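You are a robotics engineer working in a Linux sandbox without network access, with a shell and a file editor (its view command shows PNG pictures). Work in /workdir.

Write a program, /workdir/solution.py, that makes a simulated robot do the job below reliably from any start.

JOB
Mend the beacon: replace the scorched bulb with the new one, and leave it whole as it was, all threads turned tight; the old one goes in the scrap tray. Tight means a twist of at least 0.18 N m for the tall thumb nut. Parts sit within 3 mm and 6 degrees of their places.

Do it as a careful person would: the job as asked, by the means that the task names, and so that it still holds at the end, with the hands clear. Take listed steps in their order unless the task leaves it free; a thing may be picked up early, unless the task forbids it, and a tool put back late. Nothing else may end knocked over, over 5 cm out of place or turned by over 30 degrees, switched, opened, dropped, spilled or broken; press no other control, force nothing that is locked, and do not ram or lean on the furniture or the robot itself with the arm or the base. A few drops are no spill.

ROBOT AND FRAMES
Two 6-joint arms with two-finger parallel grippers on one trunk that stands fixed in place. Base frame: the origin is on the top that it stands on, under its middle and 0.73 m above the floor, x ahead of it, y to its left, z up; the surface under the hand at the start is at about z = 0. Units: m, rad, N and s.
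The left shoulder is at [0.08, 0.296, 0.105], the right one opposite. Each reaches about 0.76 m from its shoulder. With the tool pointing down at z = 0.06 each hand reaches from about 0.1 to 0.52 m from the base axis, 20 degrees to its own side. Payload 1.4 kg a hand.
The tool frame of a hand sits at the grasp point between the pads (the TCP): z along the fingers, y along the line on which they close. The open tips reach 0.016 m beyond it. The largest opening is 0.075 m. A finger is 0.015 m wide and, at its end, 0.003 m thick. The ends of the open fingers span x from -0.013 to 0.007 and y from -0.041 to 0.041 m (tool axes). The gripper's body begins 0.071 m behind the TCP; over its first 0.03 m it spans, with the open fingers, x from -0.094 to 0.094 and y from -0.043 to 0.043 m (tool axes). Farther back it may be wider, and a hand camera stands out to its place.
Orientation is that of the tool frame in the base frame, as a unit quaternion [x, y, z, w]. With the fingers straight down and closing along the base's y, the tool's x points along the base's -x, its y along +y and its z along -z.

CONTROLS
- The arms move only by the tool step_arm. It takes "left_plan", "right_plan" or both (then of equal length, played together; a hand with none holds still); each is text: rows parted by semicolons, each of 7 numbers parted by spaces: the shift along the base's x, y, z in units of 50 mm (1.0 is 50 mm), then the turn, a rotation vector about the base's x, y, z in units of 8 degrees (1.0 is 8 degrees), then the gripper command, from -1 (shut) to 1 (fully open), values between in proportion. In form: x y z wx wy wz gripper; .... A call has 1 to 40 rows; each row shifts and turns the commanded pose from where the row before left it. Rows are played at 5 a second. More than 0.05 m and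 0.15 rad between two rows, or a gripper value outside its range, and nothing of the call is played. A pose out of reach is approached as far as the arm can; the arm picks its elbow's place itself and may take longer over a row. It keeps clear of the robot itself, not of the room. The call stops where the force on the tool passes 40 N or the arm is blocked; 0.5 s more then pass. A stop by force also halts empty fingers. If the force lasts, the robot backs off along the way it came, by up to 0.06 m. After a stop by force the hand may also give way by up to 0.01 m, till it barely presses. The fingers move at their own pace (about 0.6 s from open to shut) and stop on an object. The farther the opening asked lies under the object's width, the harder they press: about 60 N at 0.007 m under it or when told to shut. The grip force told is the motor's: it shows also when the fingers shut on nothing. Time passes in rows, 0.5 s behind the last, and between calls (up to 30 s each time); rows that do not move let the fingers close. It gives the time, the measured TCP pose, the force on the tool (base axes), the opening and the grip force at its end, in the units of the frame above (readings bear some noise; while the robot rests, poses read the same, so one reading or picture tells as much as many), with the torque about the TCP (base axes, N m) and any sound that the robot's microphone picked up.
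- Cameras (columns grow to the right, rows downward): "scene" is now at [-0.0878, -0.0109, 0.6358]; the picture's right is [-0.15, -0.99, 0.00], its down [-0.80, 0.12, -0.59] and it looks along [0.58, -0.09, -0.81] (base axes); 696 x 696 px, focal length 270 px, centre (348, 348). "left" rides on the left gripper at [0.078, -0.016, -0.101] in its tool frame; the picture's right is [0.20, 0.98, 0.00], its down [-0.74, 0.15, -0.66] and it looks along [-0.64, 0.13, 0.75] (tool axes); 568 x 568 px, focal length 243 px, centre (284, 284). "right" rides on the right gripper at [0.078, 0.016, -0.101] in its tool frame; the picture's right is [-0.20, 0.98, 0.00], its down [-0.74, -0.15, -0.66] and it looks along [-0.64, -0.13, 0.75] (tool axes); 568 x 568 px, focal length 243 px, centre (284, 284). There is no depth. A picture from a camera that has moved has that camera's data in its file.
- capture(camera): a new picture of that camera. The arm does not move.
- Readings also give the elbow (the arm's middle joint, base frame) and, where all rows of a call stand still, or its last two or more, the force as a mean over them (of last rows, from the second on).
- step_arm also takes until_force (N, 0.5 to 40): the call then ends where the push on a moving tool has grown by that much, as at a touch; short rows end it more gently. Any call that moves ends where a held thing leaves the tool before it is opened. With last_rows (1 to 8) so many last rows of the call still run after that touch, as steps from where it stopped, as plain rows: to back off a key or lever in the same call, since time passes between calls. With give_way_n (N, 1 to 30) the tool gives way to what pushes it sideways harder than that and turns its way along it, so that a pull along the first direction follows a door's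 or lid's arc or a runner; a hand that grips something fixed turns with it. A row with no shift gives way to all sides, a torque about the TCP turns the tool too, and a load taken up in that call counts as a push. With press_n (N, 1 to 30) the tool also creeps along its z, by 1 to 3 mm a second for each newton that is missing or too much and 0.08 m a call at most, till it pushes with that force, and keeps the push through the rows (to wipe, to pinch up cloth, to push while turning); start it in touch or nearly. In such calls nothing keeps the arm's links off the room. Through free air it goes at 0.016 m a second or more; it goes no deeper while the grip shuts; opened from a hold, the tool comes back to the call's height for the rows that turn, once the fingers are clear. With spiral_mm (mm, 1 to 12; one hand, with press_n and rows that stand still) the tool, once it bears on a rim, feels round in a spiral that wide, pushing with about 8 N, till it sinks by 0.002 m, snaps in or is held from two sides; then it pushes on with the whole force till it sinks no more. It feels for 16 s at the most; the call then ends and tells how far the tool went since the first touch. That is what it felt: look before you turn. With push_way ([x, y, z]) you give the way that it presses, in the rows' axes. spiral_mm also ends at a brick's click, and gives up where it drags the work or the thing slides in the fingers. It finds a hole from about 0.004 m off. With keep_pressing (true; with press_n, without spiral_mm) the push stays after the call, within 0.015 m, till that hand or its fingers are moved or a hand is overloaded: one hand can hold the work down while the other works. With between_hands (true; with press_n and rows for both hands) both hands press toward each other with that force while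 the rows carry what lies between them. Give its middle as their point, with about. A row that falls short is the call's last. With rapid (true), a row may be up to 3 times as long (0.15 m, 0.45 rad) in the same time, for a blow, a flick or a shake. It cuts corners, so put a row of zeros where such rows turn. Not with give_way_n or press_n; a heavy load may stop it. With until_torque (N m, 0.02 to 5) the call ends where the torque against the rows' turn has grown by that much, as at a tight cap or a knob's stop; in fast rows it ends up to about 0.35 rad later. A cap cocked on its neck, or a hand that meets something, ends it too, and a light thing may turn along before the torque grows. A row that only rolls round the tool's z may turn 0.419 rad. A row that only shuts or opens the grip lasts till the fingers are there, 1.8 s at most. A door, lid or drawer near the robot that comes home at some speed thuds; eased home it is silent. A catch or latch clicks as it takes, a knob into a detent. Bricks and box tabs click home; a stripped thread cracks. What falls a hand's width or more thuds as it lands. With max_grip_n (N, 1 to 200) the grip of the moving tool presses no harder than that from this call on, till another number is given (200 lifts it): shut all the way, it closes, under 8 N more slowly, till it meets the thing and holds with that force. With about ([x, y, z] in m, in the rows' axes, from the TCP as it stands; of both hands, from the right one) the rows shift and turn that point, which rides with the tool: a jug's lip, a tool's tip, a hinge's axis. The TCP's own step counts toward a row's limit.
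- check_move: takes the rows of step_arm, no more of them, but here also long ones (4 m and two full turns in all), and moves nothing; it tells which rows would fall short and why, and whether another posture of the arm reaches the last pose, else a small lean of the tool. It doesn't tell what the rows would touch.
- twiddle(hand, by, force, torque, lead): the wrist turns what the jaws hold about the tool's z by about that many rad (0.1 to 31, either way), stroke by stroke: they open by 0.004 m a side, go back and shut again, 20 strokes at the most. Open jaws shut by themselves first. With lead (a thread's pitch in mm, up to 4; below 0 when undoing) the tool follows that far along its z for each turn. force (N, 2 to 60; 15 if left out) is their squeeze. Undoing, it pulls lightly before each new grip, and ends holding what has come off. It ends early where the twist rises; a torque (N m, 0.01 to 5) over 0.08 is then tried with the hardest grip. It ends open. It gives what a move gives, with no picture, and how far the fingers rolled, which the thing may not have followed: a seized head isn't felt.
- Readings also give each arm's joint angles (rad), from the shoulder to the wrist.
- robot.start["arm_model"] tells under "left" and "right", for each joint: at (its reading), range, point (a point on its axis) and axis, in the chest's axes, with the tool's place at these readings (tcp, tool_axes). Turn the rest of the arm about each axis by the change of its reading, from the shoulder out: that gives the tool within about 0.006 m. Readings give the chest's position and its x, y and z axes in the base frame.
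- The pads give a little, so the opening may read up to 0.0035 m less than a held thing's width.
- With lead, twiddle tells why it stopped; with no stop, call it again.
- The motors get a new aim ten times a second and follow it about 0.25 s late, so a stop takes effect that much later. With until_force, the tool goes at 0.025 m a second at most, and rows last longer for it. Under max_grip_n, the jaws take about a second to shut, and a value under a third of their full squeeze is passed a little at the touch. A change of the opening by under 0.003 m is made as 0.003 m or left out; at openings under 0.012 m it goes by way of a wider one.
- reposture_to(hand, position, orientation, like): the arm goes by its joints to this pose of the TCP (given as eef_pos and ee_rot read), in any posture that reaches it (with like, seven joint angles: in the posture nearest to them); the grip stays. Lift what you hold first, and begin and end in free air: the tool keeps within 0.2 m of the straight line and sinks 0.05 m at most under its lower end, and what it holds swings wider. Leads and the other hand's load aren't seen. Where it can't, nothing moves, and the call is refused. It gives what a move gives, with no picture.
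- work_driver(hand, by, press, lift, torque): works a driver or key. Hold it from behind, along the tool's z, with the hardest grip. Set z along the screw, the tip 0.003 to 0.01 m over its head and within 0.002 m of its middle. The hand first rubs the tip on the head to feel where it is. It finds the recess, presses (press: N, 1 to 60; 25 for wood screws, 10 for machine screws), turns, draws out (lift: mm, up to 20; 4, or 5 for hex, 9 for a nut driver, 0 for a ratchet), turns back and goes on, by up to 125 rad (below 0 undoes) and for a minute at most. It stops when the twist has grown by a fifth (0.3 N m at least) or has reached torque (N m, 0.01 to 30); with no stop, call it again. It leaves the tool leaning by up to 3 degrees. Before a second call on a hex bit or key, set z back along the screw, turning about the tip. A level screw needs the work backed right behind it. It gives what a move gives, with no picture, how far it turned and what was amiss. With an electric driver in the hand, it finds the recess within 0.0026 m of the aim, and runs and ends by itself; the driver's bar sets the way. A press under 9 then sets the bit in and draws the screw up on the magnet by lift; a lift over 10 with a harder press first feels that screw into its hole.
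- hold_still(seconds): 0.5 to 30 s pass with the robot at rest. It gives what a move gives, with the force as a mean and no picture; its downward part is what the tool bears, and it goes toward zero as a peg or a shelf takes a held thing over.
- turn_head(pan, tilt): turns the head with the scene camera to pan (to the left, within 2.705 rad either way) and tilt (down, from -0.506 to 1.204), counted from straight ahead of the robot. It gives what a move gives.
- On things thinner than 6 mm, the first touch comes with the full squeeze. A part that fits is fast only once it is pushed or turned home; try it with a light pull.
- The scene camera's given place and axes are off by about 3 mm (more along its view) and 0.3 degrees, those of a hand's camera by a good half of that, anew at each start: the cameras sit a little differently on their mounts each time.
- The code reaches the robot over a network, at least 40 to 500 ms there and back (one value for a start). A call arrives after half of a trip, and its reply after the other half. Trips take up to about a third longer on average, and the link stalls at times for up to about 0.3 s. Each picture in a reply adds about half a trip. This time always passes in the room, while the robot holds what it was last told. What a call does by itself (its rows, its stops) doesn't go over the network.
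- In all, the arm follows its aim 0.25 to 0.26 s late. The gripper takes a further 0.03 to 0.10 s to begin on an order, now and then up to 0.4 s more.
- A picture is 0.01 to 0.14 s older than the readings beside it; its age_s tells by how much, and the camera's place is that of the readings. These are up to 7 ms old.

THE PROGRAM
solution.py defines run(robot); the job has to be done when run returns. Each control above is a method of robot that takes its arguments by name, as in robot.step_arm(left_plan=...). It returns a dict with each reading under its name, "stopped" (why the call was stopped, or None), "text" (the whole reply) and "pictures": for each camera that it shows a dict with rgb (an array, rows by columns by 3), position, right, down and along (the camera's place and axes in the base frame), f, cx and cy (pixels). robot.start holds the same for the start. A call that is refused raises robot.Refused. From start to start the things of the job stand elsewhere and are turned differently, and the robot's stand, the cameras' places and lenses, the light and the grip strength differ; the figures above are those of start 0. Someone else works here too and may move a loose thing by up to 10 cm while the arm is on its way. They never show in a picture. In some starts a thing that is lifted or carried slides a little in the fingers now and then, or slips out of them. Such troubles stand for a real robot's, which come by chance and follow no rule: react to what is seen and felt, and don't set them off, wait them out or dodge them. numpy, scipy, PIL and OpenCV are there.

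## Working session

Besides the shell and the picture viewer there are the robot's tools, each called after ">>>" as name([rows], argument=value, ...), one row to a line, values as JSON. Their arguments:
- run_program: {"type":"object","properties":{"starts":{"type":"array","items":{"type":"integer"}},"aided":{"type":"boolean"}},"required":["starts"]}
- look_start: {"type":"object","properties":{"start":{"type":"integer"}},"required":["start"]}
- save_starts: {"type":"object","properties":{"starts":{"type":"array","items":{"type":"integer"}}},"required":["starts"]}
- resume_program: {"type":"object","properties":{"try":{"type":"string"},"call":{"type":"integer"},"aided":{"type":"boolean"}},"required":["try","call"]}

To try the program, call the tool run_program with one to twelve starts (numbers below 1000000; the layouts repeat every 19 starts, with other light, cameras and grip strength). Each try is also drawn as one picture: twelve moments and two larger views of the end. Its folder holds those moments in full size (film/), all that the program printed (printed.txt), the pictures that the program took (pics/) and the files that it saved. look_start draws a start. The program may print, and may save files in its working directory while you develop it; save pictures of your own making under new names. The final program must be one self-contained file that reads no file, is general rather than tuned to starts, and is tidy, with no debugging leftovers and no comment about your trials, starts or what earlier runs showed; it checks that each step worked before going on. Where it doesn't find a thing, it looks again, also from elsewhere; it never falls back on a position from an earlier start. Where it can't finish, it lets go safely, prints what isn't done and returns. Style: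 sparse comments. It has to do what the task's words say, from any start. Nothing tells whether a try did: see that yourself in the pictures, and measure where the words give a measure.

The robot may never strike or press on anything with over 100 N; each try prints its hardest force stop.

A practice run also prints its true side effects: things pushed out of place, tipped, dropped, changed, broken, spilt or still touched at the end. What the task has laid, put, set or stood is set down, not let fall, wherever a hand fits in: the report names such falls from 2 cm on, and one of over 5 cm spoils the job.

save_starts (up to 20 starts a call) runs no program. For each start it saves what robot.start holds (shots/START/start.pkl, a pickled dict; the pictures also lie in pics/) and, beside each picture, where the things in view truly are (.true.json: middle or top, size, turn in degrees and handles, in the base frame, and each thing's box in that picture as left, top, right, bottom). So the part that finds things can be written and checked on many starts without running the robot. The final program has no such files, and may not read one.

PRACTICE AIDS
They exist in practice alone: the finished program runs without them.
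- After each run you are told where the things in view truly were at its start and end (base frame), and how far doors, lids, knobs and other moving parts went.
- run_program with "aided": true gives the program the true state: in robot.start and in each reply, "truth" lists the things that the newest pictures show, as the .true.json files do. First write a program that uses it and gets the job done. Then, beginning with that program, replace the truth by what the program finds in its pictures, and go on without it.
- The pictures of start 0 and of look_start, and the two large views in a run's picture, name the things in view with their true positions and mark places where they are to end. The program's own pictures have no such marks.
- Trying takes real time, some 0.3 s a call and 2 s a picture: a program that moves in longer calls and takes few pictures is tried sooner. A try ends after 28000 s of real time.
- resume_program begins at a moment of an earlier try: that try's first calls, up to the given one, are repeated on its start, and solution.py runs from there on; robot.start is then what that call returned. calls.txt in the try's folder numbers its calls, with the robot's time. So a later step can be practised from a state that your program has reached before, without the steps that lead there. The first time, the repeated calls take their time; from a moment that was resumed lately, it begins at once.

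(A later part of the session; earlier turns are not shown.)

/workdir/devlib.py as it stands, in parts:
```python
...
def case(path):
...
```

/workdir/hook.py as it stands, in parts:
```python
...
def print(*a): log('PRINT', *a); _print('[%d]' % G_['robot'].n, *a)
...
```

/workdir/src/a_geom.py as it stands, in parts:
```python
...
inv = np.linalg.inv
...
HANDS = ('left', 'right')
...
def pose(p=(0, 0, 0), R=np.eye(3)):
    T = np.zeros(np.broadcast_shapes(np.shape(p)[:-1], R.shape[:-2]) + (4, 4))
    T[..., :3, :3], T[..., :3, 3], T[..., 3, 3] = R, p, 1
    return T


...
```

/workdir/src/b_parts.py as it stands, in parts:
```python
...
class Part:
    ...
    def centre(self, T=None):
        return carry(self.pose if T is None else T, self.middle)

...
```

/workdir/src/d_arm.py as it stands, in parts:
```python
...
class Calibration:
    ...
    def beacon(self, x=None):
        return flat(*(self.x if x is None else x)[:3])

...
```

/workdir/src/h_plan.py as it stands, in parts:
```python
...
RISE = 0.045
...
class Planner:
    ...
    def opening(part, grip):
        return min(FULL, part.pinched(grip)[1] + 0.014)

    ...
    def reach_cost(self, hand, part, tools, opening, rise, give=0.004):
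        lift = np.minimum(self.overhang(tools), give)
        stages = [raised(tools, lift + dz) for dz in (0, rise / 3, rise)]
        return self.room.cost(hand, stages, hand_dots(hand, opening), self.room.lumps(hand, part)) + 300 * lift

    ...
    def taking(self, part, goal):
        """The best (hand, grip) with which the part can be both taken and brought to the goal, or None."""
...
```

```bash
cd /workdir; cat src/f_room.py; cat hook.py; cat x_drop.py; cat tr.sh; cat devlib.py; cat ed.py
```

```text
# ---------------------------------------------------------------- keeping clear

FINGER = [(0.0162, 0.005, -0.0073, 0.0026), (0.002, 0.0054, -0.018, 0.0048), (-0.012, 0.006, -0.029, 0.007),
          (-0.021, 0.006, -0.04, 0.011), (-0.03, 0.006, -0.05, 0.0145), (-0.039, 0.006, -0.06, 0.018),
          (-0.049, 0.006, -0.085, 0.023), (-0.056, 0.006, -0.1, 0.028)]
POLE = [Lump(0.052, 0, 0.042), Lump(0.034, 0, 0.075), Lump(0.026, 0, 0.6).at(about('y', -0.2))]


def hand_dots(hand, opening, load=()):
    """Balls (x, y, z, radius) in the tool frame that stand for the hand and what it holds."""
    dots = [(near + (far - near) * u, side * (opening / 2 + thick * v), z, 0)
            for z, near, far, thick in FINGER for side in (-1, 1)
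            for u, v in ((0, 1), (1, 1), (0, 0), (0.5, 1), (1, 0))[:2 if z > 0 else 5]]
    dots += zip(*grid(np.linspace(-0.092, 0.003, 5), (-0.038, 0, 0.038), (-0.068, -0.1), 0.008))
    dots += [(*carry(MOUNT[hand], (0, 0, -0.009)), 0.022), (0.04, 0, -0.125, 0.018)]
    dots += [(-0.044, 0, z, 0.04) for z in (-0.125, -0.16)]
    return np.array(dots + [(*p, 0.002) for lump in load for p in lump.dots()])


def link_dots(points):
    """Points along the upper arm, the forearm and the wrist."""
    links = (1, 2, (0.4, 0.7, 1)), (2, 3, (0.25, 0.5, 0.75, 1)), (4, 4, (0,))
    return np.stack([points[..., a, :] * (1 - t) + points[..., b, :] * t for a, b, ts in links for t in ts], -2)


class Room:
    """What stands where, and ways for the arms between it."""

    def __init__(self, rig):
        self.rig, self.cal = rig, rig.cal
        self.parts = make_parts()
        self.tray = self.leaflet = None
        self.bounds, self.walls, self.shunned = [], [], []
        self.home = {h: np.r_[rig.q(h)[0], -0.5, 1.7, 1.45, 1.57, 0] for h in HANDS}

    def fence(self):
        """Keep the work to a strip round the beacon that is no wider than the arms' own places."""
        B = self.cal.beacon()
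        own = np.vstack([carry(inv(B) @ self.cal.tool(h, self.home[h]), hand_dots(h, FULL)[:, :3]) for h in HANDS])
        self.bounds = [Lump(0, -1, 1, 2, 1, y=1.34).at(B)]
        for side in (-1, 1):
            self.bounds += [Lump(0, -1, 1, 1, 2, x=side * (1 + max(0.4, (side * own[:, 0]).max() + 0.045))).at(B),
                            Lump(0, -1, 0.07, 1, 2, x=side * 1.34).at(B)]
            foot = max(side * carry(inv(B), (*chain.foot, 0))[0] for chain in self.rig.chain.values())
            self.walls += [Lump(0, -1, 1, 1, 2, x=side * (1 + max(0.445, foot + 0.135))).at(B)]

    def seat(self, part):
        return self.cal.beacon() @ part.seat

    def furniture(self):
        lumps = [b.at(self.cal.beacon()) for b in BASE_BULK] + POLE
        for T, bulk in ((self.tray, TRAY_BULK), (self.leaflet, LEAFLET_BULK)):
            lumps += [b.at(T) for b in bulk if T is not None]
        for chain in self.rig.chain.values():
            x, y = chain.foot
            lumps += [Lump(0.06, 0, 0.12, x=x, y=y), Lump(0, 0, 0.006, 0.037, 0.102, x, y)]
        return lumps

    def lying_about(self, but=None):
        return [p for p in self.parts if p is not but and p.place not in ('hand', 'lost')]

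    def lumps(self, hand, but=None):
        other = HANDS[hand == 'left']
        T, points = self.cal.arm(other, self.home[other])
        idle = np.vstack([link_dots(points), carry(T, [(-0.044, 0, -0.09), (-0.02, 0, -0.02), (0.05, 0, -0.1)])])
        return (self.furniture() + self.bounds + [b.at(p.pose) for p in self.lying_about(but) for b in p.bulk]
                + [Lump(0.065, z - 0.06, z + 0.06, x=x, y=y) for x, y, z in idle])

    def clearance(self, hand, q, dots, lumps):
        """How far the arm keeps from everything, up to 0.05 m, at each of the joint readings q."""
        T, points = self.cal.arm(hand, q)
        P, links, r = carry(T, dots[:, :3]), link_dots(points), dots[:, 3]
        upper = points[:, 2, None] - points[:, 1, None]
        arm = P - points[:, 1, None]
        t = np.clip((arm * upper).sum(-1) / (upper * upper).sum(-1), 0, 1)
        free = np.minimum((norm(arm - t[..., None] * upper, axis=-1) - 0.045 - r).min(1), 0.05)
        free = np.minimum(free, 2.5 * (P[..., 2] - r - 0.001).min(1))
        middle = carry(T, [(-0.01, 0, -0.06)])[:, 0]
        size = (norm(dots[:, :3] - (-0.01, 0, -0.06), axis=1) + r).max()
        for lump in lumps:
            k = np.flatnonzero((lump.distance(middle) - size < free) & (free > -0.01))
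            if len(k):
                free[k] = np.minimum(free[k], (lump.distance(P[k]) - r).min(1))
        for lump in self.walls + [b for b in lumps if b.half[2] > 0.1 and b.half[:2].max() < 0.5]:
            free = np.minimum(free, lump.distance(links).min(1) - 0.045)
        return free

    def cost(self, hand, stages, dots, lumps, least=0.002, wanted=0.02):
        """Awkwardness of each of many moves through the tool poses in stages; infinite where it cannot be made."""
        chain, cost = self.rig.chain[hand], np.zeros(len(stages[0]))
        k, q = np.arange(len(cost)), None
        for T in stages:
            q = self.cal.joints(hand, T[k], q)
            margin = chain.margin(q)
            for h, S in self.shunned:
                if h == hand:
                    d = gap(S, T[k])
                    margin[(norm(d[:, :3], axis=1) < 0.03) & (norm(d[:, 3:], axis=1) < 0.25)] = -1
            ok = margin > 0.05
            k, q, margin = k[ok], q[ok], margin[ok]
            if not len(k):
                break
            free = self.clearance(hand, q, dots, lumps)
            cost[k] = np.maximum(cost[k], 3 * lack(free, wanted) ** 2 + lack(margin, 0.3) ** 2 + lack(q[:, 2], 0.9) / 2)
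            k, q = k[free > least], q[free > least]
            if not len(k):
                break
        return np.where(np.isin(np.arange(len(cost)), k), cost, np.inf)

    def route(self, hand, q0, q1, dots, lumps, wanted=0.022):
        """Postures on a short, clear way from q0 to q1."""
        chain, rng = self.rig.chain[hand], np.random.default_rng(0)
        rear = -np.eye(6)[1]

        def eased(q):
            tucked = np.r_[q[0], self.home[hand][1:5], q[5]]
            return [q + k * rear for k in (0, 0.1, 0.22, 0.4)] + [q + k * (tucked - q) for k in (0.35, 0.7, 1)]

        ways = [[a, b] for a in eased(q0) for b in eased(q1)] + [[q] for q in eased((q0 + q1) / 2)]
        for size in np.linspace(0.1, 0.6, 250):
            ways.append([q0 + t * (q1 - q0) + size * (rear / 2 + rng.normal(size=6) * (0.5, 0.5, 0.5, 0.7, 0.5, 1))
                         for t in (0.15, 0.85)])
        ways = [way for way in ways if chain.margin(np.array(way)).min() > 0.03] + [[]]
        ways = [np.array([q0] + way + [q1]) for way in ways]
        lengths = [np.abs(np.diff(way, axis=0) * (1, 1, 1, 0.6, 0.6, 0.4)).max(1) for way in ways]
        ends = self.clearance(hand, np.array([q0, q1]), dots, lumps)
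        best = -np.inf, None
        for i in np.argsort([d.sum() for d in lengths]):
            way, stops = ways[i], np.r_[0, np.cumsum(lengths[i] + 1e-9)]
            s = np.linspace(0, stops[-1], 3 + int(stops[-1] / 0.035))
            q = np.array([np.interp(s, stops, joint) for joint in way.T]).T
            need = np.minimum(wanted, np.minimum(ends[0] + 0.04 * s, ends[1] + 0.04 * s[::-1]))
            spare = (self.clearance(hand, q, dots, lumps) - need).min()
            if spare > best[0]:
                best = spare, way[1:][(lengths[i] > 1e-6) | (np.arange(len(way) - 1) == len(way) - 2)]
            if spare > -0.002:
                break
        if best[0] < -0.01:
            raise Setback('no clear way for the %s hand' % hand)
        return best[1]




# ======== development hook
import pickle, sys, os, time, traceback
sys.path.insert(0, '/workdir')
from dbg import drawfit, tile
np.set_printoptions(precision=1, suppress=True, linewidth=190)
U = np.array([1e3, 1e3, 1e3, 57.3, 57.3, 57.3])
class Counting:
    def __init__(s, robot, n=0): s.r, s.n, s.start, s.Refused, s.t = robot, n, robot.start, robot.Refused, 0
    def __getattr__(s, k):
        def f(**a):
            s.n += 1
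            r = getattr(s.r, k)(**a); s.t = r.get('t', s.t)
            for l in r['text'].split('\n'):
                if l.startswith(('heard', 'stopped')) or (k == 'check_move' and 'fall short' in l): log('   !', l[:260])
            return r
        return f
G_ = {}
def log(*a):
    r = G_['robot']; line = '[%d %.0f] ' % (r.n, r.t) + ' '.join(str(x) for x in a)
    open('trace.txt', 'a').write(line + '\n')
_print = print
def print(*a): log('PRINT', *a); _print('[%d]' % G_['robot'].n, *a)
def tr(part):
    job = G_['job']; name = {'thumb nut': 'tall thumb nut', 'guard': 'wire guard', 'lens': 'red lens', 'diffuser': 'clear diffuser'}.get(part.name, part.name)
    c = [t for t in job.rig.now.get('truth') or [] if t['name'] == name]
    if not c or part.pose is None: return ''
    t = min(c, key=lambda t: norm(t['centre'] - part.centre()))
    return 'err %s tilt %.0f/%s' % ((part.centre() - t['centre']) * 1e3, np.degrees(lean(part.pose)), t['tilt'])
def fs(f): return '(%d %.2f %.0f)' % (f.count, f.share, f.merit)
def snap(tag, fits):
    n = G_['robot'].n; os.makedirs('fits', exist_ok=True)
    try: cv2.imwrite('fits/%04d_%s.jpg' % (n, tag.replace(' ', '')), np.ascontiguousarray(drawfit(fits, k=4, pad=25)[..., ::-1]))
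    except Exception as e: log('snap failed', e)
def wrapm(cls, name, after=None, before=None):
    old = getattr(cls, name)
    def new(self, *a, **k):
        if before: before(self, *a, **k)
        r = old(self, *a, **k)
        if after: after(self, r, *a, **k)
        return r
    setattr(cls, name, new)
def desc(T): return "(%.3f,%.3f,%.3f h%.0f t%.0f)" % (*T[:3, 3], np.degrees(heading(np.cross(T[:3, 1], UP))), np.degrees(np.arcsin(-T[2, 0])))
def eyed(tag):
    def f(e, r, part, view, *a, **k):
        near, wide, fit = e.last
        log('  ', tag, part.name, fs(near), fs(wide), 'WIDE' if fit is not near else '', 'off', fit.off * U, (log6(r) * U if isinstance(r, np.ndarray) else r), tr(part)); snap(tag + '_' + part.name, fit)
    return f
for n_ in ('refind', 'in_hand', 'seated'): wrapm(Eyes, n_, eyed(n_))
wrapm(Eyes, 'sightings', lambda e, r, p, v: log('   sightings', v.name, [np.round(p.centre(T), 3).tolist() for T in r[:3]]))
def seen(c, f, v, *a, **k):
    log('   beacon', v.name, f.ok, fs(f), f.off * U)
    if not f.ok and f.count > 20: snap('beacon', f)
wrapm(Calibration, 'see_beacon', seen)
wrapm(Job, 'confirm', lambda j, r, p, T, s: log('confirm', p.name, r, p.place, tr(p)))
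wrapm(Job, 'travel', before=lambda j, h, T=None, *a: log('travel', h, desc(T) if T is not None else 'home'))
wrapm(Rig, 'creep', lambda g, r, h, T, *a, **k: log('   creep', a, gap(T, g.tool(h)) * U, g.now[h + '_contact_force']))
wrapm(Rig, 'settle', lambda g, r, h, T, *a, **k: log('   settle', gap(T, g.tool(h)) * U))
wrapm(Rig, 'jaws', lambda g, r, h, *a: log('   jaws', np.round(a, 4).tolist(), r, g.now[h + '_gripper_force']))
wrapm(Rig, 'anchor', before=lambda g, h: log('   anchor', h, gap(g.chain[h].forward(g.aim[h])[0], g.reading(h)) * U))
wrapm(Job, 'strokes', lambda j, r, n, s, a, b: log('strokes', s[0], np.degrees(s[2:]), round(a, 1), 'twist', j.rig.twist(s[0]), 'w', j.rig.width(s[0]), j.rig.now[s[0] + '_gripper_force']))
wrapm(Rig, 'relax', before=lambda g, h: log('   relax twist', g.twist(h)))
def thaw(png, d):
    v = View(dict(rgb=cv2.imdecode(png, 1), f=d['f'], cx=0, cy=0, position=np.zeros(3), right=(1, 0, 0), down=(0, 1, 0), along=(0, 0, 1)), d['name'])
    d['blind'] = cv2.imdecode(d['blind'], 0); v.__dict__.update(d); return v
def store(path, job, what):
    rig = job.rig; keep = rig.robot, rig.now, job.eyes.__dict__.copy()
    rig.robot, rig.now = None, {k: v for k, v in rig.now.items() if k != 'pictures'}
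    job.eyes.last = job.eyes.latest = None
    class P(pickle.Pickler):
        def reducer_override(s, o):
            if (isinstance(o, type) or o is thaw) and globals().get(o.__name__) is o: return getattr, (NS, o.__name__)
            if isinstance(o, View):
                d = {k: v for k, v in o.__dict__.items() if k not in ('rgb', 'F', '_slopes', 'specks')}; d['blind'] = cv2.imencode('.png', o.blind)[1]
                return thaw, (cv2.imencode('.png', np.ascontiguousarray(o.rgb))[1], d)
            return NotImplemented
        def persistent_id(s, o): return 'ns' if o is NS else None
    with open(path, 'wb') as f: P(f).dump((job, what))
    rig.robot, rig.now = keep[:2]; job.eyes.__dict__.update(keep[2])
def save(job, i): store('state_%d.pkl' % G_['robot'].n, job, i)
def case(tag):
    def f(e, *a, **k):
        if G_.get('offline'): return
        os.makedirs('cases', exist_ok=True); store('cases/%04d_%s.pkl' % (G_['robot'].n, tag), G_['job'], a)
    return f
for n_ in ('refind', 'in_hand', 'seated', 'sightings', 'refind_tray'): wrapm(Eyes, n_, before=case(n_))
wrapm(Calibration, 'see_beacon', before=case('beacon'))
wrapm(Job, 'confirm', before=case('confirm'))
class NS_:
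    def __getattr__(s, k): return globals()[k]
NS = NS_()
def load(path):
    class Un(pickle.Unpickler):
        def persistent_load(s, k): return NS
    job, what = Un(open(path, 'rb')).load(); c = job.cal
    if len(c.x) == 41:
        at = [19] * 6 + [35] * 6; c.x = np.insert(c.x, at, 0); c.P = np.insert(np.insert(c.P, at, 0, 0), at, 0, 1)
    return job, what
def run(robot):
    G_['robot'] = rb = Counting(robot)
    if RESUME:
        job, first = load('/workdir/runs/%s/state_%d.pkl' % RESUME); job.rig.robot = rb; rb.n = RESUME[1]
        fresh = make_parts()
        for p, f in zip(job.room.parts, fresh):
            for k, v in f.__dict__.items():
                if k not in ('place', 'pose', 'untouched', 'left_alone', 'hand', 'grip', 'taken', 'taken_from', 'twist') or k not in p.__dict__: setattr(p, k, v)
    else: job, first = Job(rb), 0
    G_['job'] = job
    if 'setup' in globals(): setup(job)
    steps = list(job.steps())
    for i, (name, step) in list(enumerate(steps))[first:LAST]:
        if i: save(job, i)
        _print('[%d %.0f] == %d %s' % (rb.n, rb.t, i, name)); log('==', i, name)
        try: step()
        except (Trouble, Setback, robot.Refused) as trouble:
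            print('Stopped:', trouble); job.give_up(); return
        except Exception:
            _print(traceback.format_exc()); return
    if LAST: save(job, LAST)
    _print('[%d %.0f] done' % (rb.n, rb.t))

def setup(job):
    rng = np.random.default_rng(int(abs(job.rig.now['left_eef_pos'][1] * 1e4 + job.rig.now['right_eef_pos'][0] * 1e7)))
    st = dict(left=None, n=0)
    lift, play = Job.lift, Rig.play
    def new_lift(self, hand, part):
        st['left'] = int(rng.integers(2, 24) if part.place not in ('seat', 'perch') else rng.integers(6, 32)) if rng.uniform() < 0.2 and st['n'] < 3 else None
        return lift(self, hand, part)
    def new_play(self, hand, rows, *a, **k):
        if st['left'] is not None and job.held():
            if st['left'] < len(rows):
                if st['left']: play(self, hand, rows[:st['left']])
                st['left'] = None; st['n'] += 1
                print('INJECT drop', job.held().name, desc(self.tool(hand)))
                w = self.opening[hand]
                play(self, hand, [(self.aim[hand], min(FULL, self.width(hand) + 0.012))] * 3)
                play(self, hand, [(self.aim[hand], w)] * 3)
                raise Setback('injected')
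            st['left'] -= len(rows)
        return play(self, hand, rows, *a, **k)
    Job.lift, Rig.play = new_lift, new_play
#!/bin/bash
grep -v 'beacon .* True' runs/$1/trace.txt | awk -F'[][ ]' -v a=$2 -v b=$3 '$2>=a && $2<=b' | grep -v "${4:-relax\|anchor}" | cut -c1-175
import glob,pickle,time,sys,os,json
exec(__import__('re').sub(r'(?m)^(        fit = wide if .*)$',r'\1; self.last = near, wide, fit',''.join(open(f).read() for f in sorted(glob.glob('/workdir/src/[a-y]_*.py')))))
from dbg import *
np.set_printoptions(precision=2,suppress=True,linewidth=190)
U=np.array([1e3,1e3,1e3,57.3,57.3,57.3])
def shot(n):
    st=pickle.load(open(f'/workdir/shots/{n}/start.pkl','rb'));T={}
    for t in json.load(open(f'/workdir/shots/{n}/pics/000_scene.true.json'))['things']: T.setdefault(t['name'],[]).append(t)
    return st,T
_h=open('/workdir/hook.py').read()
exec(_h[_h.index('def thaw'):_h.index('def store')]);exec(_h[_h.index('class NS_'):_h.index('def run(')])
def case(path):
    job,a=load(path)
    for p,f in zip(job.room.parts,make_parts()):
        for k,v in f.__dict__.items():
            if k not in ('place','pose','untouched','left_alone','hand','grip','taken','taken_from','twist') or k not in p.__dict__: setattr(p,k,v)
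    for x in a:
        for s in x if isinstance(x,list) else ():
            if getattr(s,'kind',None)=='light': s.kind='pale'
    return job,a
def fs(f): return '(%d %.2f %.0f)'%(f.count,f.share,f.merit)
def sub(f,a,b):
    f='/workdir/'+(f if f.endswith('.py') else __import__('glob').glob('src/%s_*.py'%f)[0])
    s=open(f).read(); assert s.count(a)==1,(f,a[:80],s.count(a)); open(f,'w').write(s.replace(a,b))
def between(f,a,b,new):
    f='/workdir/'+(f if f.endswith('.py') else __import__('glob').glob('src/%s_*.py'%f)[0])
    s=open(f).read(); assert s.count(a)==1,(f,a[:80],s.count(a)); i=s.index(a); j=s.index(b,i+len(a)) if b else len(s); open(f,'w').write(s[:i]+new+s[j:])
```

```bash
cd /workdir; grep -n "def sightings" src/g_eyes.py; sed -n 133,175p src/g_eyes.py; grep -n "PRINT\|==" runs/032_start99/trace.txt | cut -c1-170 | head -40
```

```text
134:    def sightings(self, part, view):

    def sightings(self, part, view):
        """Likely poses of a part, from the patches of a view that nothing known accounts for."""
        room = self.room
        scale = view.f / min(norm(view.ground(view.c * (1, 0.7)) - view.T[:3, 3]), 0.8)
        table = cv2.medianBlur(np.ascontiguousarray(view.rgb), min(2 * int(0.055 * scale) + 1, 151)) + 12.0
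        odd = np.log((cv2.GaussianBlur(view.rgb.astype(np.float32), (0, 0), 1.0) + 12) / table)
        odd = np.dstack([odd.mean(2), odd[..., 0] - odd[..., 2], odd[..., 0] - odd[..., 1]])
        kind = part.shape[0].kind
        odd = np.clip(odd[..., 0] if kind == 'bulb' else strength(KINDS.index(kind), odd), 0, 0.4)
        mask = self.robot_mask(view)
        for lump in room.furniture() + [b.at(p.pose) for p in room.lying_about(part) for b in p.bulk]:
            Pc = carry(inv(view.T), lump.dots())
            if (Pc[:, 2] > 0.02).sum() > 3:
                cover(mask, view.flatten(Pc[Pc[:, 2] > 0.02]), 3)
        ground = view.ground(np.dstack(np.meshgrid(*map(np.arange, mask.shape[::-1]))), 0.01)
        mask |= ~self.in_reach(ground) | (np.min([b.distance(ground) for b in room.bounds], 0) < 0)
        odd, found = odd * (mask == 0), []

        def likely(P):
            away = 0 * P[..., 0] if part.pose is None else norm(P[..., :2] - part.centre()[:2], axis=-1)
            return np.interp(away, (0.12, 0.3), (1, 0.5))

        for uv in peaks(odd * likely(ground), 0.006 * scale, 6, 0.03):
            rests = part.rests(view.ground(uv, 0.012)[:2], np.pi / 8)
            support, T = hunt(view, part.shape, rests, 0.006 + 0.6 * part.radius)[0]
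            patch = np.zeros_like(mask)
            cover(patch, view.pixel(carry(T, part.shape[0].V)), 0)
            support *= min(1, odd[patch > 0].sum() / (0.12 * patch.sum() + 1))
            found += [(support * likely(T[:3, 3]), T)] if support > 0.25 else []
        return [T for _, T in sorted(found, key=lambda f: -f[0])[:3]]

    def on_furniture(self, part, view, point):
        """Likely poses of a part on the beacon or in the tray, whose top is at that point."""
        fits = [self.recognise(part, view, [raised(self.room.seat(part), dz) for dz in (0, 0.005, 0.01)], 0.006),
                self.recognise(part, view, part.rests(point[:2], np.pi / 8, point[2]), 0.075)]
        return [f.T for f in sorted(fits, key=lambda f: -f.merit) if f.share > SEEN]

    @staticmethod
    def lying_doubt(part, T, shift, tilt):
        return doubt(T, pose(part.centre(T)), np.diag([shift, shift, 0.0008 + 0.02 * tilt, tilt, tilt, 0.08]))

    @staticmethod
1:[0 0] == 0 find the things
5:[5 5] == 1 stand the new bulb up
56:[56 141] PRINT INJECT drop new bulb (0.201,-0.031,0.069 h37 t24)
57:[58 145] PRINT bring the new bulb to the table: injected
84:[85 212] == 2 take off the thumb nut
100:[113 336] == 3 take off the thumb nut
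116:[143 486] == 4 take off the guard
132:[160 535] == 5 take off the lens
149:[178 586] == 6 take off the diffuser
156:[186 609] PRINT INJECT drop diffuser (0.164,0.104,0.120 h-25 t-0)
157:[188 613] PRINT bring the diffuser to the table: injected
168:[198 634] == 7 put the scorched bulb in the tray
176:[206 652] PRINT bring the scorched bulb to the tray: the grip on the scorched bulb reads 0.0318 m
185:[216 667] PRINT bring the scorched bulb to the tray: the fingers met something at the scorched bulb
195:[227 684] PRINT bring the scorched bulb to the tray: the grip on the scorched bulb reads 0.0322 m
205:[238 701] PRINT bring the scorched bulb to the tray: the grip on the scorched bulb reads 0.0322 m
216:[250 726] PRINT bring the scorched bulb to the tray: the grip on the scorched bulb reads 0.0322 m
227:[262 749] PRINT bring the scorched bulb to the tray: the grip on the scorched bulb reads 0.0326 m
237:[273 766] PRINT bring the scorched bulb to the tray: the grip on the scorched bulb reads 0.0326 m
248:[285 790] PRINT bring the scorched bulb to the tray: the grip on the scorched bulb reads 0.0326 m
259:[297 815] PRINT bring the scorched bulb to the tray: the grip on the scorched bulb reads 0.0322 m
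270:[309 841] PRINT bring the scorched bulb to the tray: the grip on the scorched bulb reads 0.0318 m
281:[321 864] PRINT bring the scorched bulb to the tray: the grip on the scorched bulb reads 0.0322 m
291:[332 881] PRINT bring the scorched bulb to the tray: the grip on the scorched bulb reads 0.0322 m
301:[343 902] PRINT bring the scorched bulb to the tray: the grip on the scorched bulb reads 0.0326 m
312:[355 924] PRINT bring the scorched bulb to the tray: the grip on the scorched bulb reads 0.0322 m
322:[366 941] PRINT bring the scorched bulb to the tray: the grip on the scorched bulb reads 0.0326 m
333:[378 964] PRINT bring the scorched bulb to the tray: the grip on the scorched bulb reads 0.0318 m
337:[382 970] PRINT Stopped: could not bring the scorched bulb to the tray
```

```bash
cd /workdir; grep -n "PRINT\|==" runs/032_start97/trace.txt | cut -c1-170 | head -40; grep -n "PRINT\|==" runs/032_start107/trace.txt | cut -c1-170 | head -40
```

```text
1:[0 0] == 0 find the things
5:[5 7] == 1 stand the new bulb up
37:[36 84] == 2 take off the thumb nut
63:[74 226] == 3 take off the thumb nut
80:[103 349] == 4 take off the guard
97:[121 401] == 5 take off the lens
106:[130 430] PRINT INJECT drop lens (0.160,0.041,0.122 h-71 t17)
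107:[132 435] PRINT bring the lens to the table: injected
119:[142 455] == 6 take off the diffuser
135:[159 486] == 7 put the scorched bulb in the tray
153:[177 525] == 8 fit the new bulb
180:[208 601] == 9 fit the diffuser
202:[231 652] == 10 fit the lens
203:[231 652] PRINT bring the lens to the seat: no hand can take the lens
215:[241 673] PRINT bring the lens to the seat: no hand can take the lens
227:[251 695] PRINT bring the lens to the seat: no hand can take the lens
239:[261 718] PRINT bring the lens to the seat: no hand can take the lens
251:[271 739] PRINT bring the lens to the seat: no hand can take the lens
263:[281 761] PRINT bring the lens to the seat: no hand can take the lens
275:[291 782] PRINT bring the lens to the seat: no hand can take the lens
287:[301 803] PRINT bring the lens to the seat: no hand can take the lens
299:[311 826] PRINT bring the lens to the seat: no hand can take the lens
311:[321 848] PRINT bring the lens to the seat: no hand can take the lens
334:[339 898] PRINT bring the lens to the seat: no hand can take the lens
353:[355 936] PRINT bring the lens to the seat: no hand can take the lens
365:[365 958] PRINT bring the lens to the seat: no hand can take the lens
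377:[375 980] PRINT bring the lens to the seat: no hand can take the lens
389:[385 1001] PRINT bring the lens to the seat: no hand can take the lens
401:[395 1023] PRINT bring the lens to the seat: no hand can take the lens
405:[399 1029] PRINT Stopped: could not bring the lens to the seat
1:[0 0] == 0 find the things
5:[5 7] == 1 stand the new bulb up
32:[32 80] PRINT INJECT drop new bulb (0.125,0.069,0.020 h55 t0)
33:[34 84] PRINT bring the new bulb to the table: injected
76:[81 214] PRINT INJECT drop new bulb (0.116,0.056,0.065 h19 t-14)
77:[83 218] PRINT bring the new bulb to the table: injected
121:[129 352] == 2 take off the thumb nut
137:[157 476] == 3 take off the thumb nut
154:[186 601] == 4 take off the guard
164:[196 637] PRINT INJECT drop guard (0.282,0.082,0.199 h-74 t20)
165:[198 640] PRINT bring the guard to the table: injected
342:[325 1821] PRINT Stopped: the guard is not to be seen
```

```bash
cd /workdir; ./tr.sh 032_start99 178 216 ; echo; ./tr.sh 032_start97 125 142; ls runs/032_start99/cases | sed -n '/^018[0-9]/,/^0207/p'
```

```text
[178 586]    refind lens (142 0.95 105) (143 0.96 105)  off [ 0.3 -0.3 -0.1 -0.2 -0.2  0. ] True err [-1.6 -0.5 -0.1] tilt 0/0
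[178 586] == 6 take off the diffuser
[178 586] travel right (0.162,0.106,0.116 h-25 t-0)
[180 596]    jaws [0.0474] 0.0477 0.1
[183 599]    creep () [ 1.  -0.6  0.2 -0.1 -0.1 -0.1] [-2.0, -5.1, -2.4]
[184 603]    creep () [-0.4 -0.6 -0.2 -0.  -0.1  0.2] [-2.4, -8.2, -1.2]
[185 605]    jaws [0.0, 25.0] 0.0318 21.7
[186 609] PRINT INJECT drop diffuser (0.164,0.104,0.120 h-25 t-0)
[188 613] PRINT bring the diffuser to the table: injected
[190 615]    jaws [0.01] 0.01 0.0
[192 618] travel right (0.153,0.072,0.143 h76 t17)
[194 621] travel right (0.170,0.076,0.138 h110 t17)
[196 628] travel right (0.145,0.085,0.133 h41 t17)
[198 634] confirm diffuser True table err [-3.4 -1.7 -1. ] tilt 180/0
[198 634] == 7 put the scorched bulb in the tray
[198 634] travel left (0.162,0.107,0.091 h-115 t7)
[198 634] travel right home
[201 646]    jaws [0.034] 0.0322 0.1
[204 648]    creep () [ 0.3  0.5  1.4 -0.  -0.3 -0. ] [-0.7, -0.8, 0.7]
[205 651]    creep () [-0.3  1.   0.6  0.1 -0.1  0.1] [-2.0, 3.0, -1.2]
[206 652]    jaws [0.0, 18.0] 0.0318 14.7
[206 652] PRINT bring the scorched bulb to the tray: the grip on the scorched bulb reads 0.0318 m
[208 654]    jaws [0.0418] 0.0418 0.0
[210 659] travel left (0.162,0.107,0.091 h-135 t7)
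[212 662]    jaws [0.034] 0.0337 0.1
[215 664]    creep () [-0.  -0.5 -0.   0.1  0.1 -0.1] [-0.2, -0.3, -0.5]
[216 667]    creep () [ 0.2 -0.3 23.8 -1.6 -1.1  0.5] [-2.2, 0.3, 20.7]
[216 667] PRINT bring the scorched bulb to the tray: the fingers met something at the scorched bulb

[126 417]    creep () [-1.   0.7 -0.7  0.1 -0.1 -0.1] [0.7, -1.1, 1.8]
[127 421]    creep () [-1.4  0.6 -1.2  0.1  0.2 -0.2] [-0.5, 1.5, -1.2]
[128 423]    jaws [0.0, 30.0] 0.0466 26.4
[129 428]    creep () [-0.8  1.6 -0.9  0.2  0.1 -0.2] [-4.3, 4.9, -3.4]
[129 428] travel left (0.119,0.101,0.086 h-48 t16)
[130 430] PRINT INJECT drop lens (0.160,0.041,0.122 h-71 t17)
[132 435] PRINT bring the lens to the table: injected
[134 437]    jaws [0.01] 0.01 0.0
[136 440] travel left home
[138 443]    sightings scene [[0.148, -0.011, 0.027]]
[138 443] travel left (0.139,-0.003,0.111 h-40 t9)
[140 449] travel left (0.167,0.001,0.110 h-106 t9)
[142 455] confirm lens True table err [ 1.4 -1.9  0. ] tilt 97/96
[142 455] == 6 take off the diffuser
[142 455] travel left (0.241,0.008,0.116 h-90 t-0)
0181_beacon.pkl
0194_beacon.pkl
0194_confirm.pkl
0196_beacon.pkl
0198_beacon.pkl
0202_beacon.pkl
0213_beacon.pkl
0223_beacon.pkl
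0234_beacon.pkl
0246_beacon.pkl
0258_beacon.pkl
0269_beacon.pkl
0281_beacon.pkl
0293_beacon.pkl
0305_beacon.pkl
0317_beacon.pkl
0328_beacon.pkl
0339_beacon.pkl
0351_beacon.pkl
0362_beacon.pkl
0374_beacon.pkl
```

```bash
cd /workdir; cat show.py; cat dbg.py; cat src/c_vision.py
```

```text
import cv2,glob,sys
from dbg import tile
fs=[]
for a in sys.argv[1:]:
    if '_' in a: run='/workdir/runs/'+a
    else: fs+=sorted(glob.glob(run+'/fits/%04d_*'%int(a)))
tile([cv2.imread(f)[...,::-1] for f in fs],cols=3 if len(fs)!=4 else 2,size=520,names=[f.split('/')[-3][-3:]+' '+f.split('/')[-1] for f in fs])
import cv2,numpy as np
def drawfit(fits,vi=0,k=4,pad=15):
    fits=fits if isinstance(fits,list) else [fits]
    v=fits[0].views[vi];ms=[f.marks[vi] for f in fits]
    uv=np.vstack([m[2]-m[4][:,None]*m[1] for m in ms]);w=np.concatenate([m[3] for m in ms]);r=np.concatenate([m[4] for m in ms])
    if len(uv)==0: return v.rgb[::-1,::-1]
    lo=np.maximum(uv.min(0).astype(int)-pad,0);hi=uv.max(0).astype(int)+pad
    im=cv2.resize(v.rgb[lo[1]:hi[1],lo[0]:hi[0]],None,fx=k,fy=k,interpolation=cv2.INTER_CUBIC)
    for u,ww,rr in zip(uv,w,r):
        cv2.circle(im,tuple(((u-lo+.5)*k).astype(int)),1,(0,255,0) if ww>0.2 and abs(rr)<0.9 else (0,80,255),-1)
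    return im if getattr(v,'name','')=='scene' else im[::-1,::-1]
def tile(ims,out='v/m.png',cols=3,size=500,names=None):
    cols=min(cols,len(ims))
    W=np.zeros((size*((len(ims)+cols-1)//cols),size*cols,3),np.uint8)
    for i,im in enumerate(ims):
        f=size/max(im.shape[:2]);im=cv2.resize(np.ascontiguousarray(im),None,fx=f,fy=f,interpolation=cv2.INTER_AREA if f<1 else cv2.INTER_CUBIC)[:size,:size].copy()
        if names: cv2.putText(im,str(names[i]),(3,14),0,0.5,(255,255,0))
        W[i//cols*size:i//cols*size+im.shape[0],i%cols*size:i%cols*size+im.shape[1]]=im
    cv2.imwrite(out,W[...,::-1])
# ---------------------------------------------------------------- outlines in pictures

class View:
    """A picture, the camera's pose, and what of the robot's own hand blocks the sight."""

    def __init__(self, picture, name):
        self.rgb, self.f, self.name = picture['rgb'], picture['f'], name
        self.c = np.array([picture['cx'], picture['cy']]) - 0.5
        self.given = pose(picture['position'], square(np.array([picture[k] for k in ('right', 'down', 'along')]).T))
        self.T, self.own = self.given, []
        self.last_row = self.rgb.shape[0] - 5 if name == 'scene' else 372
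        self.blind = np.zeros(self.rgb.shape[:2], np.uint8)
        self.blind[self.last_row:] = 1
        rgb = self.rgb.astype(np.float32)
        tone = np.log(cv2.GaussianBlur(rgb, (0, 0), 1.0) + 12)
        self.F = np.dstack([cv2.GaussianBlur(rgb.mean(2), (0, 0), 0.7),
                            tone[..., 0] - tone[..., 2], tone[..., 0] - tone[..., 1]])
        warm = np.ascontiguousarray(self.F[..., 1])
        self.specks = np.clip(cv2.morphologyEx(warm, cv2.MORPH_TOPHAT, np.ones((31, 31))) / 0.6 - 0.2, 0, 1)
        self._slopes = {}

    def shut_out(self, solids):
        self.own = solids
        for s in solids:
            cover(self.blind, self.flatten(s.V), 3)

    def flatten(self, Pc):
        return self.c + self.f * Pc[..., :2] / np.maximum(Pc[..., 2:], 1e-3)

    def pixel(self, P):
        return self.flatten(carry(inv(self.T), P))

    def ground(self, uv, z=0.0):
        uv = np.asarray(uv, float)
        d = np.concatenate([(uv - self.c) / self.f, np.ones(uv.shape[:-1] + (1,))], -1) @ self.T[:3, :3].T
        return self.T[:3, 3] + d * (z - self.T[2, 3]) / np.minimum(d[..., 2:], -1e-3)

    def inside(self, uv):
        return (uv > 4).all(-1) & (uv[..., 0] < self.rgb.shape[1] - 5) & (uv[..., 1] < self.last_row)

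    def read(self, uv):
        at = [uv[..., 1], uv[..., 0]]
        return np.stack([map_coordinates(self.F[..., k], at, order=1, mode='nearest') for k in range(3)], -1)

    def slopes(self, blur):
        if blur not in self._slopes:
            G = cv2.GaussianBlur(self.F, (0, 0), blur)
            g = np.stack([cv2.Sobel(G, -1, 1, 0), cv2.Sobel(G, -1, 0, 1)], -1) * (0.5 + blur) / 4
            g[..., 0, :] /= G[..., :1] + 25
            g[self.blind > 0] = 0
            self._slopes[blur] = g
        return self._slopes[blur]


def cover(mask, uv, border):
    hull = cv2.convexHull(np.clip(uv, -3000, 3000).round().astype(np.int32))
    cv2.fillConvexPoly(mask, hull, 1)
    cv2.polylines(mask, [hull], True, 1, 2 * border + 1)


KINDS = ('dark', 'warm', 'bulb', 'red', 'yellow', 'chip', 'pale', 'faint', 'wire', 'any')
SEEN = 0.4


def strength(kind, g):
    """How well a step g (inside minus outside: lightness, warmth, redness) suits an outline of that kind."""
    light, warm, red = g[..., 0], g[..., 1], g[..., 2]
    either = norm(g, axis=-1)
    return np.choose(kind, [-light, 0.7 * np.abs(light) + 2.5 * warm, either, 0.3 * red - light, 0.5 * warm, warm,
                            2.2 * light, norm(g * (2.2, 0.5, 0.5), axis=-1), either, either])


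def speckle(view, T, shifts=np.zeros((1, 3))):
    """How well the new bulb's yellow chips show at pose T, by shift and by turn in steps of 10 degrees."""
    eye = carry(inv(T), view.T[:3, 3])

    def yellow(rings, n, normal=None):
        P = lathe(*rings, n=n)
        normal = P * (1, 1, 0) / norm(P[:, :2], axis=1, keepdims=True) if normal is None else normal
        weight = np.maximum(((eye - P) * normal).sum(1) / norm(eye) - 0.1, 0)
        seen = np.zeros((len(shifts), len(P)))
        uv = view.pixel(carry(T, P[weight > 0]) + shifts[:, None])
        seen[:, weight > 0] = map_coordinates(view.specks, [uv[..., 1], uv[..., 0]], order=0)
        return np.array([seen * weight, 0 * seen + weight]).reshape(2, len(shifts), -1, 6).sum(2)

    chips = yellow([(0.0106, z) for z in CHIP_ROWS], 36)
    on = chips + yellow([(0.0032, 0.0406)], 6, UP).sum(2, keepdims=True)
    plain = (yellow([(0.01, 0.016), (0.01, 0.0239), (0.01, 0.0309), (0.0075, 0.005), (0.0075, 0.011)], 18)
             + yellow([(0.007, 0.0404)], 18, UP) + yellow([(0.005, 0)], 18, -UP))
    off = np.roll(chips, 3, 2) + plain.mean(2, keepdims=True)
    return on[0] / (on[1] + 0.5) - off[0] / (off[1] + 0.5)


def outline(view, shape, T, others=(), step=2.5, hide=True):
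    """Visible outline of a shape: points in its own frame, outward normals in the picture, kinds, pieces."""
    M = inv(view.T) @ T
    found = []
    for i, s in enumerate(shape):
        Pc = carry(M, s.V)
        if s.kind is None or Pc[:, 2].min() < 0.005 or (s.kind == 'wire' and T[2, 2] > 0.7):
            continue
        uv = view.flatten(Pc)
        a = cv2.convexHull(uv.astype(np.float32), returnPoints=False).ravel()
        b = np.roll(a, -1)
        side = norm(uv[b] - uv[a], axis=1) + 1e-9
        ends = np.r_[0, np.cumsum(side)]
        at = np.arange(step / 2, min(ends[-1], 4000), step)
        k = np.searchsorted(ends, at) - 1
        a, b, t = a[k], b[k], (at - ends[k]) / side[k]
        t = (t * Pc[a, 2] / (t * Pc[a, 2] + (1 - t) * Pc[b, 2]))[:, None]
        n = (uv[b] - uv[a])[:, ::-1] * (1, -1) / side[k, None]
        n *= np.sign(((uv[a] - uv.mean(0)) * n).sum(1))[:, None]
        found.append((s.V[a] * (1 - t) + s.V[b] * t, n, np.full(len(k), KINDS.index(s.kind)), np.full(len(k), i)))
    if not found:
        return np.zeros((0, 3)), np.zeros((0, 2)), np.zeros(0, int), np.zeros(0, int)
    P, n, kind, piece = (np.concatenate(x) for x in zip(*found))
    Pc = carry(M, P)
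    ok = carry(T, P)[:, 2] > -0.003
    screens = [(s, T) for s in shape] + [(s, np.eye(4)) for s in others]
    if hide:
        ok &= view.inside(view.flatten(Pc))
        screens += [(s, view.T) for s in view.own]
    pixel = np.c_[n, np.zeros(len(n))] * Pc[:, 2:] / view.f @ M[:3, :3]
    rays = carry(T, np.vstack([P, P + 2.2 * pixel, P - 2.2 * pixel]))
    slack = np.repeat([3e-4, 2e-3, 2e-3], len(P))
    for i, (s, S) in enumerate(screens):
        back = inv(S)
        ok &= ~s.hides(carry(back, view.T[:3, 3]), carry(back, rays), slack).reshape(3, -1).any(0) | (piece == i)
    return P[ok], n[ok], kind[ok], piece[ok]


def nearest_edges(view, uv, n, kind, reach):
    s = np.arange(-reach - 1.5, reach + 1.51, 0.5)
    F = view.read(uv[:, None] + s[None, :, None] * n[:, None])
    g = F[:, :-4] - F[:, 4:]
    g[..., 0] /= F[..., 0].mean(1, keepdims=True) + 25
    s, score = s[2:-2], strength(kind[:, None], g)
    peak = (score[:, 1:-1] >= score[:, :-2]) & (score[:, 1:-1] >= score[:, 2:])
    k = np.argmax(np.clip(score[:, 1:-1], 0, None) * np.exp(-0.75 * (s[1:-1] / reach) ** 2) * peak, 1) + 1
    i = np.arange(len(k))
    a, b, c = score[i, k - 1], score[i, k], score[i, k + 1]
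    d = s[k] + 0.5 * np.clip(0.5 * (a - c) / np.minimum(a - 2 * b + c, -1e-9), -1, 1)
    return d, np.clip((b - 0.03) / 0.1, 0, 1) * peak[i, k - 1]


class Fit:
    """Pose of a shape that lays its outline on the edges in some views, given a prior (mean T0, covariance S)."""

    def __init__(self, views, shape, T0, S, others=(), start=None, reaches=(4, 3, 2, 2)):
        self.T, self.views = T0 if start is None else start, views
        prior = inv(S)
        for reach in reaches:
            self.marks = []
            for v in views:
                P, n, kind, piece = outline(v, shape, self.T, others)
                uv = v.pixel(carry(self.T, P))
                d, w = nearest_edges(v, uv, n, kind, reach)
                self.marks.append([P, n, uv + d[:, None] * n, w, d, piece])
            for _ in range(5):
                self.info, pull = np.zeros((6, 6)), np.zeros(6)
                for v, m in zip(views, self.marks):
                    P, n, target, w = m[:4]
                    M = inv(v.T) @ self.T
                    Pc = carry(M, P)
                    m[4] = r = ((target - v.flatten(Pc)) * n).sum(1)
                    g = v.f / Pc[:, 2:] * np.c_[n, -(n * Pc[:, :2]).sum(1) / Pc[:, 2]] @ M[:3, :3]
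                    J, W = np.c_[g, np.cross(P, g)], 2 * w / (1 + (r / (0.3 * reach)) ** 2) ** 2
                    self.info += J.T @ (J * W[:, None])
                    pull += J.T @ (W * r)
                off = log6(inv(T0) @ self.T)
                self.T = self.T @ exp6(np.linalg.solve(self.info + prior, pull - prior @ off))
        self.off = log6(inv(T0) @ self.T)
        self.good = np.concatenate([(m[3] > 0.2) & (np.abs(m[4]) < 0.9) for m in self.marks])
        self.count = int(self.good.sum())
        self.share = self.count / max(len(self.good), 12)
        n = np.vstack([m[1] for m in self.marks] + [np.zeros((1, 2))])
        self.all_round = self.share - norm((n - n.mean(0))[:-1][self.good].sum(0)) / max(len(self.good), 12)
        self.merit = sum((m[3] * np.exp(-m[4] ** 2) - 0.2).sum() for m in self.marks)


def scores(view, P, n, kind, blur, cap=0.1):
    """Mean edge support of outline points P (hypotheses by points by 3, world) with picture normals n."""
    uv = view.pixel(P)
    seen = view.inside(uv)
    ij = np.clip(np.round(uv).astype(int), 0, view.rgb.shape[0] - 1)
    g = -(view.slopes(blur)[ij[..., 1], ij[..., 0]] * n[..., None, :]).sum(-1)
    s = strength(kind, g)
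    return (s / (np.abs(s) + cap) * seen).sum(-1) / max(len(kind), 1)


def swing(view, shape, T, span, others=()):
    """Best start for a fit among small swings of the camera, up to span pixels."""
    P, n, kind, _ = outline(view, shape, T, others, step=5, hide=False)
    Pc = carry(inv(view.T) @ T, P)
    line = np.arange(-span, span + 0.1, 2) / view.f
    turns = spin(np.transpose(grid(line, line, np.radians([-5, -2.5, 0, 2.5, 5]) if span > 12 else [0])))
    s = np.concatenate([scores(view, carry(view.T, Pc @ R.swapaxes(1, 2)), n, kind, 1.3)
                        for R in np.array_split(turns, 1 + len(turns) // 500)])
    return view.T @ pose(R=turns[s.argmax()]) @ inv(view.T) @ T


def hunt(view, shape, guesses, span, others=(), blur=1.0, plane=np.eye(3)[:2]):
    """Slide each guessed pose in a plane, up to span either way: (edge support, pose), the best first."""
    step = max(1.1 * blur * norm(guesses[0][:3, 3] - view.T[:3, 3]) / view.f, span / 40)
    line = np.arange(-int(span / step), int(span / step) + 1) * step
    shifts = np.transpose(grid(line, line)) @ plane
    found = []
    for T in guesses:
        P, n, kind, _ = outline(view, shape, T, others, step=2, hide=False)
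        k = slice(0, None, 1 + len(P) // 120)
        s = scores(view, carry(T, P[k]) + shifts[:, None], n[k], kind[k], blur)
        if shape[0].kind == 'bulb':
            s = 0.7 * s + speckle(view, T, shifts).max(1)
        found.append((s.max(), shifted(T, shifts[s.argmax()])))
    return sorted(found, key=lambda f: -f[0])


def peaks(measure, size, count, least):
    """Pixels where a picture-sized measure, blurred by size, is highest."""
    soft = cv2.GaussianBlur(measure.astype(np.float32), (0, 0), size)
    rows, columns = np.nonzero((soft >= cv2.dilate(soft, np.ones((2 * int(2 * size) + 1,) * 2))) & (soft > least))
    return np.c_[columns, rows][np.argsort(-soft[rows, columns])[:count]]


def spread(*sigmas):
    return np.diag(np.square(sigmas))
```

```bash
cd /workdir; ls runs/032_start97/*.pkl; cat > t_97.py <<'E'
from devlib import *
job,i=case('runs/032_start97/state_231.pkl')
p=job.lens; print(p.pose, p.centre(), job.cal.beacon()[:3], job.rig.chain['left'].foot)
print((inv(job.cal.beacon())@p.pose)[:3])
for q in job.room.parts: print(q.name,q.place,np.round(q.centre(),3))
grips,kinds,costs=job.plan.grips(p); print(len(grips))
for h in HANDS:
    c=job.plan.reach_cost(h,p,p.pose@grips,job.plan.opening(p,grips[0]),RISE); print(h,np.isfinite(c).sum(), kinds[np.isfinite(c)])
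for g in ('stand','lie','rest','between'):
    t=time.time();print(g,job.plan.taking(p,g) is not None,time.time()-t)
E
OMP_NUM_THREADS=1 python t_97.py; ls runs/032_start97/ runs/032_start97/film | head -40
```

```text
runs/032_start97/state_103.pkl
runs/032_start97/state_121.pkl
runs/032_start97/state_142.pkl
runs/032_start97/state_159.pkl
runs/032_start97/state_177.pkl
runs/032_start97/state_208.pkl
runs/032_start97/state_231.pkl
runs/032_start97/state_36.pkl
runs/032_start97/state_5.pkl
runs/032_start97/state_74.pkl
runs/032_start97/:
calls.txt
cases
film
film.png
fits
pics
printed.txt
solution.py
state_103.pkl
state_121.pkl
state_142.pkl
state_159.pkl
state_177.pkl
state_208.pkl
state_231.pkl
state_36.pkl
state_5.pkl
state_74.pkl
trace.txt

runs/032_start97/film:
00_0s.png
01_37s.png
02_93s.png
03_144s.png
04_241s.png
05_363s.png
06_550s.png
07_706s.png
08_793s.png
09_859s.png
10_969s.png
11_1033s.pngTraceback (most recent call last):
  File "/workdir/t_97.py", line 2, in <module>
    job,i=case('runs/032_start97/state_231.pkl')
          ~~~~^^^^^^^^^^^^^^^^^^^^^^^^^^^^^^^^^^
  File "/workdir/devlib.py", line 17, in case
    for x in a:
             ^
TypeError: 'int' object is not iterable
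```

```bash
cd /workdir; sed -i 's/for x in a:/for x in a if isinstance(a,tuple) else ():/' devlib.py; OMP_NUM_THREADS=1 python t_97.py
```

```text
[[-0.6  -0.62  0.5   0.15]
 [-0.44 -0.26 -0.86  0.01]
 [ 0.67 -0.74 -0.12  0.03]
 [ 0.    0.    0.    1.  ]] [ 0.16 -0.01  0.03] [[-0.    1.    0.    0.24]
 [-1.   -0.    0.    0.01]
 [ 0.    0.    1.    0.  ]] [0.06 0.3 ]
[[ 0.45  0.26  0.86 -0.  ]
 [-0.6  -0.62  0.5  -0.09]
 [ 0.67 -0.74 -0.12  0.03]]
thumb nut table [0.32 0.16 0.01]
thumb nut table [ 0.12 -0.06  0.01]
guard table [0.33 0.26 0.04]
lens table [ 0.16 -0.01  0.03]
diffuser seat [0.24 0.01 0.05]
scorched bulb tray [ 0.35 -0.19  0.03]
new bulb seat [0.24 0.01 0.05]
41
left 0 []
right 0 []
stand False 0.025601863861083984
lie False 0.02551722526550293
rest False 0.025897741317749023
between False 0.025702476501464844
```

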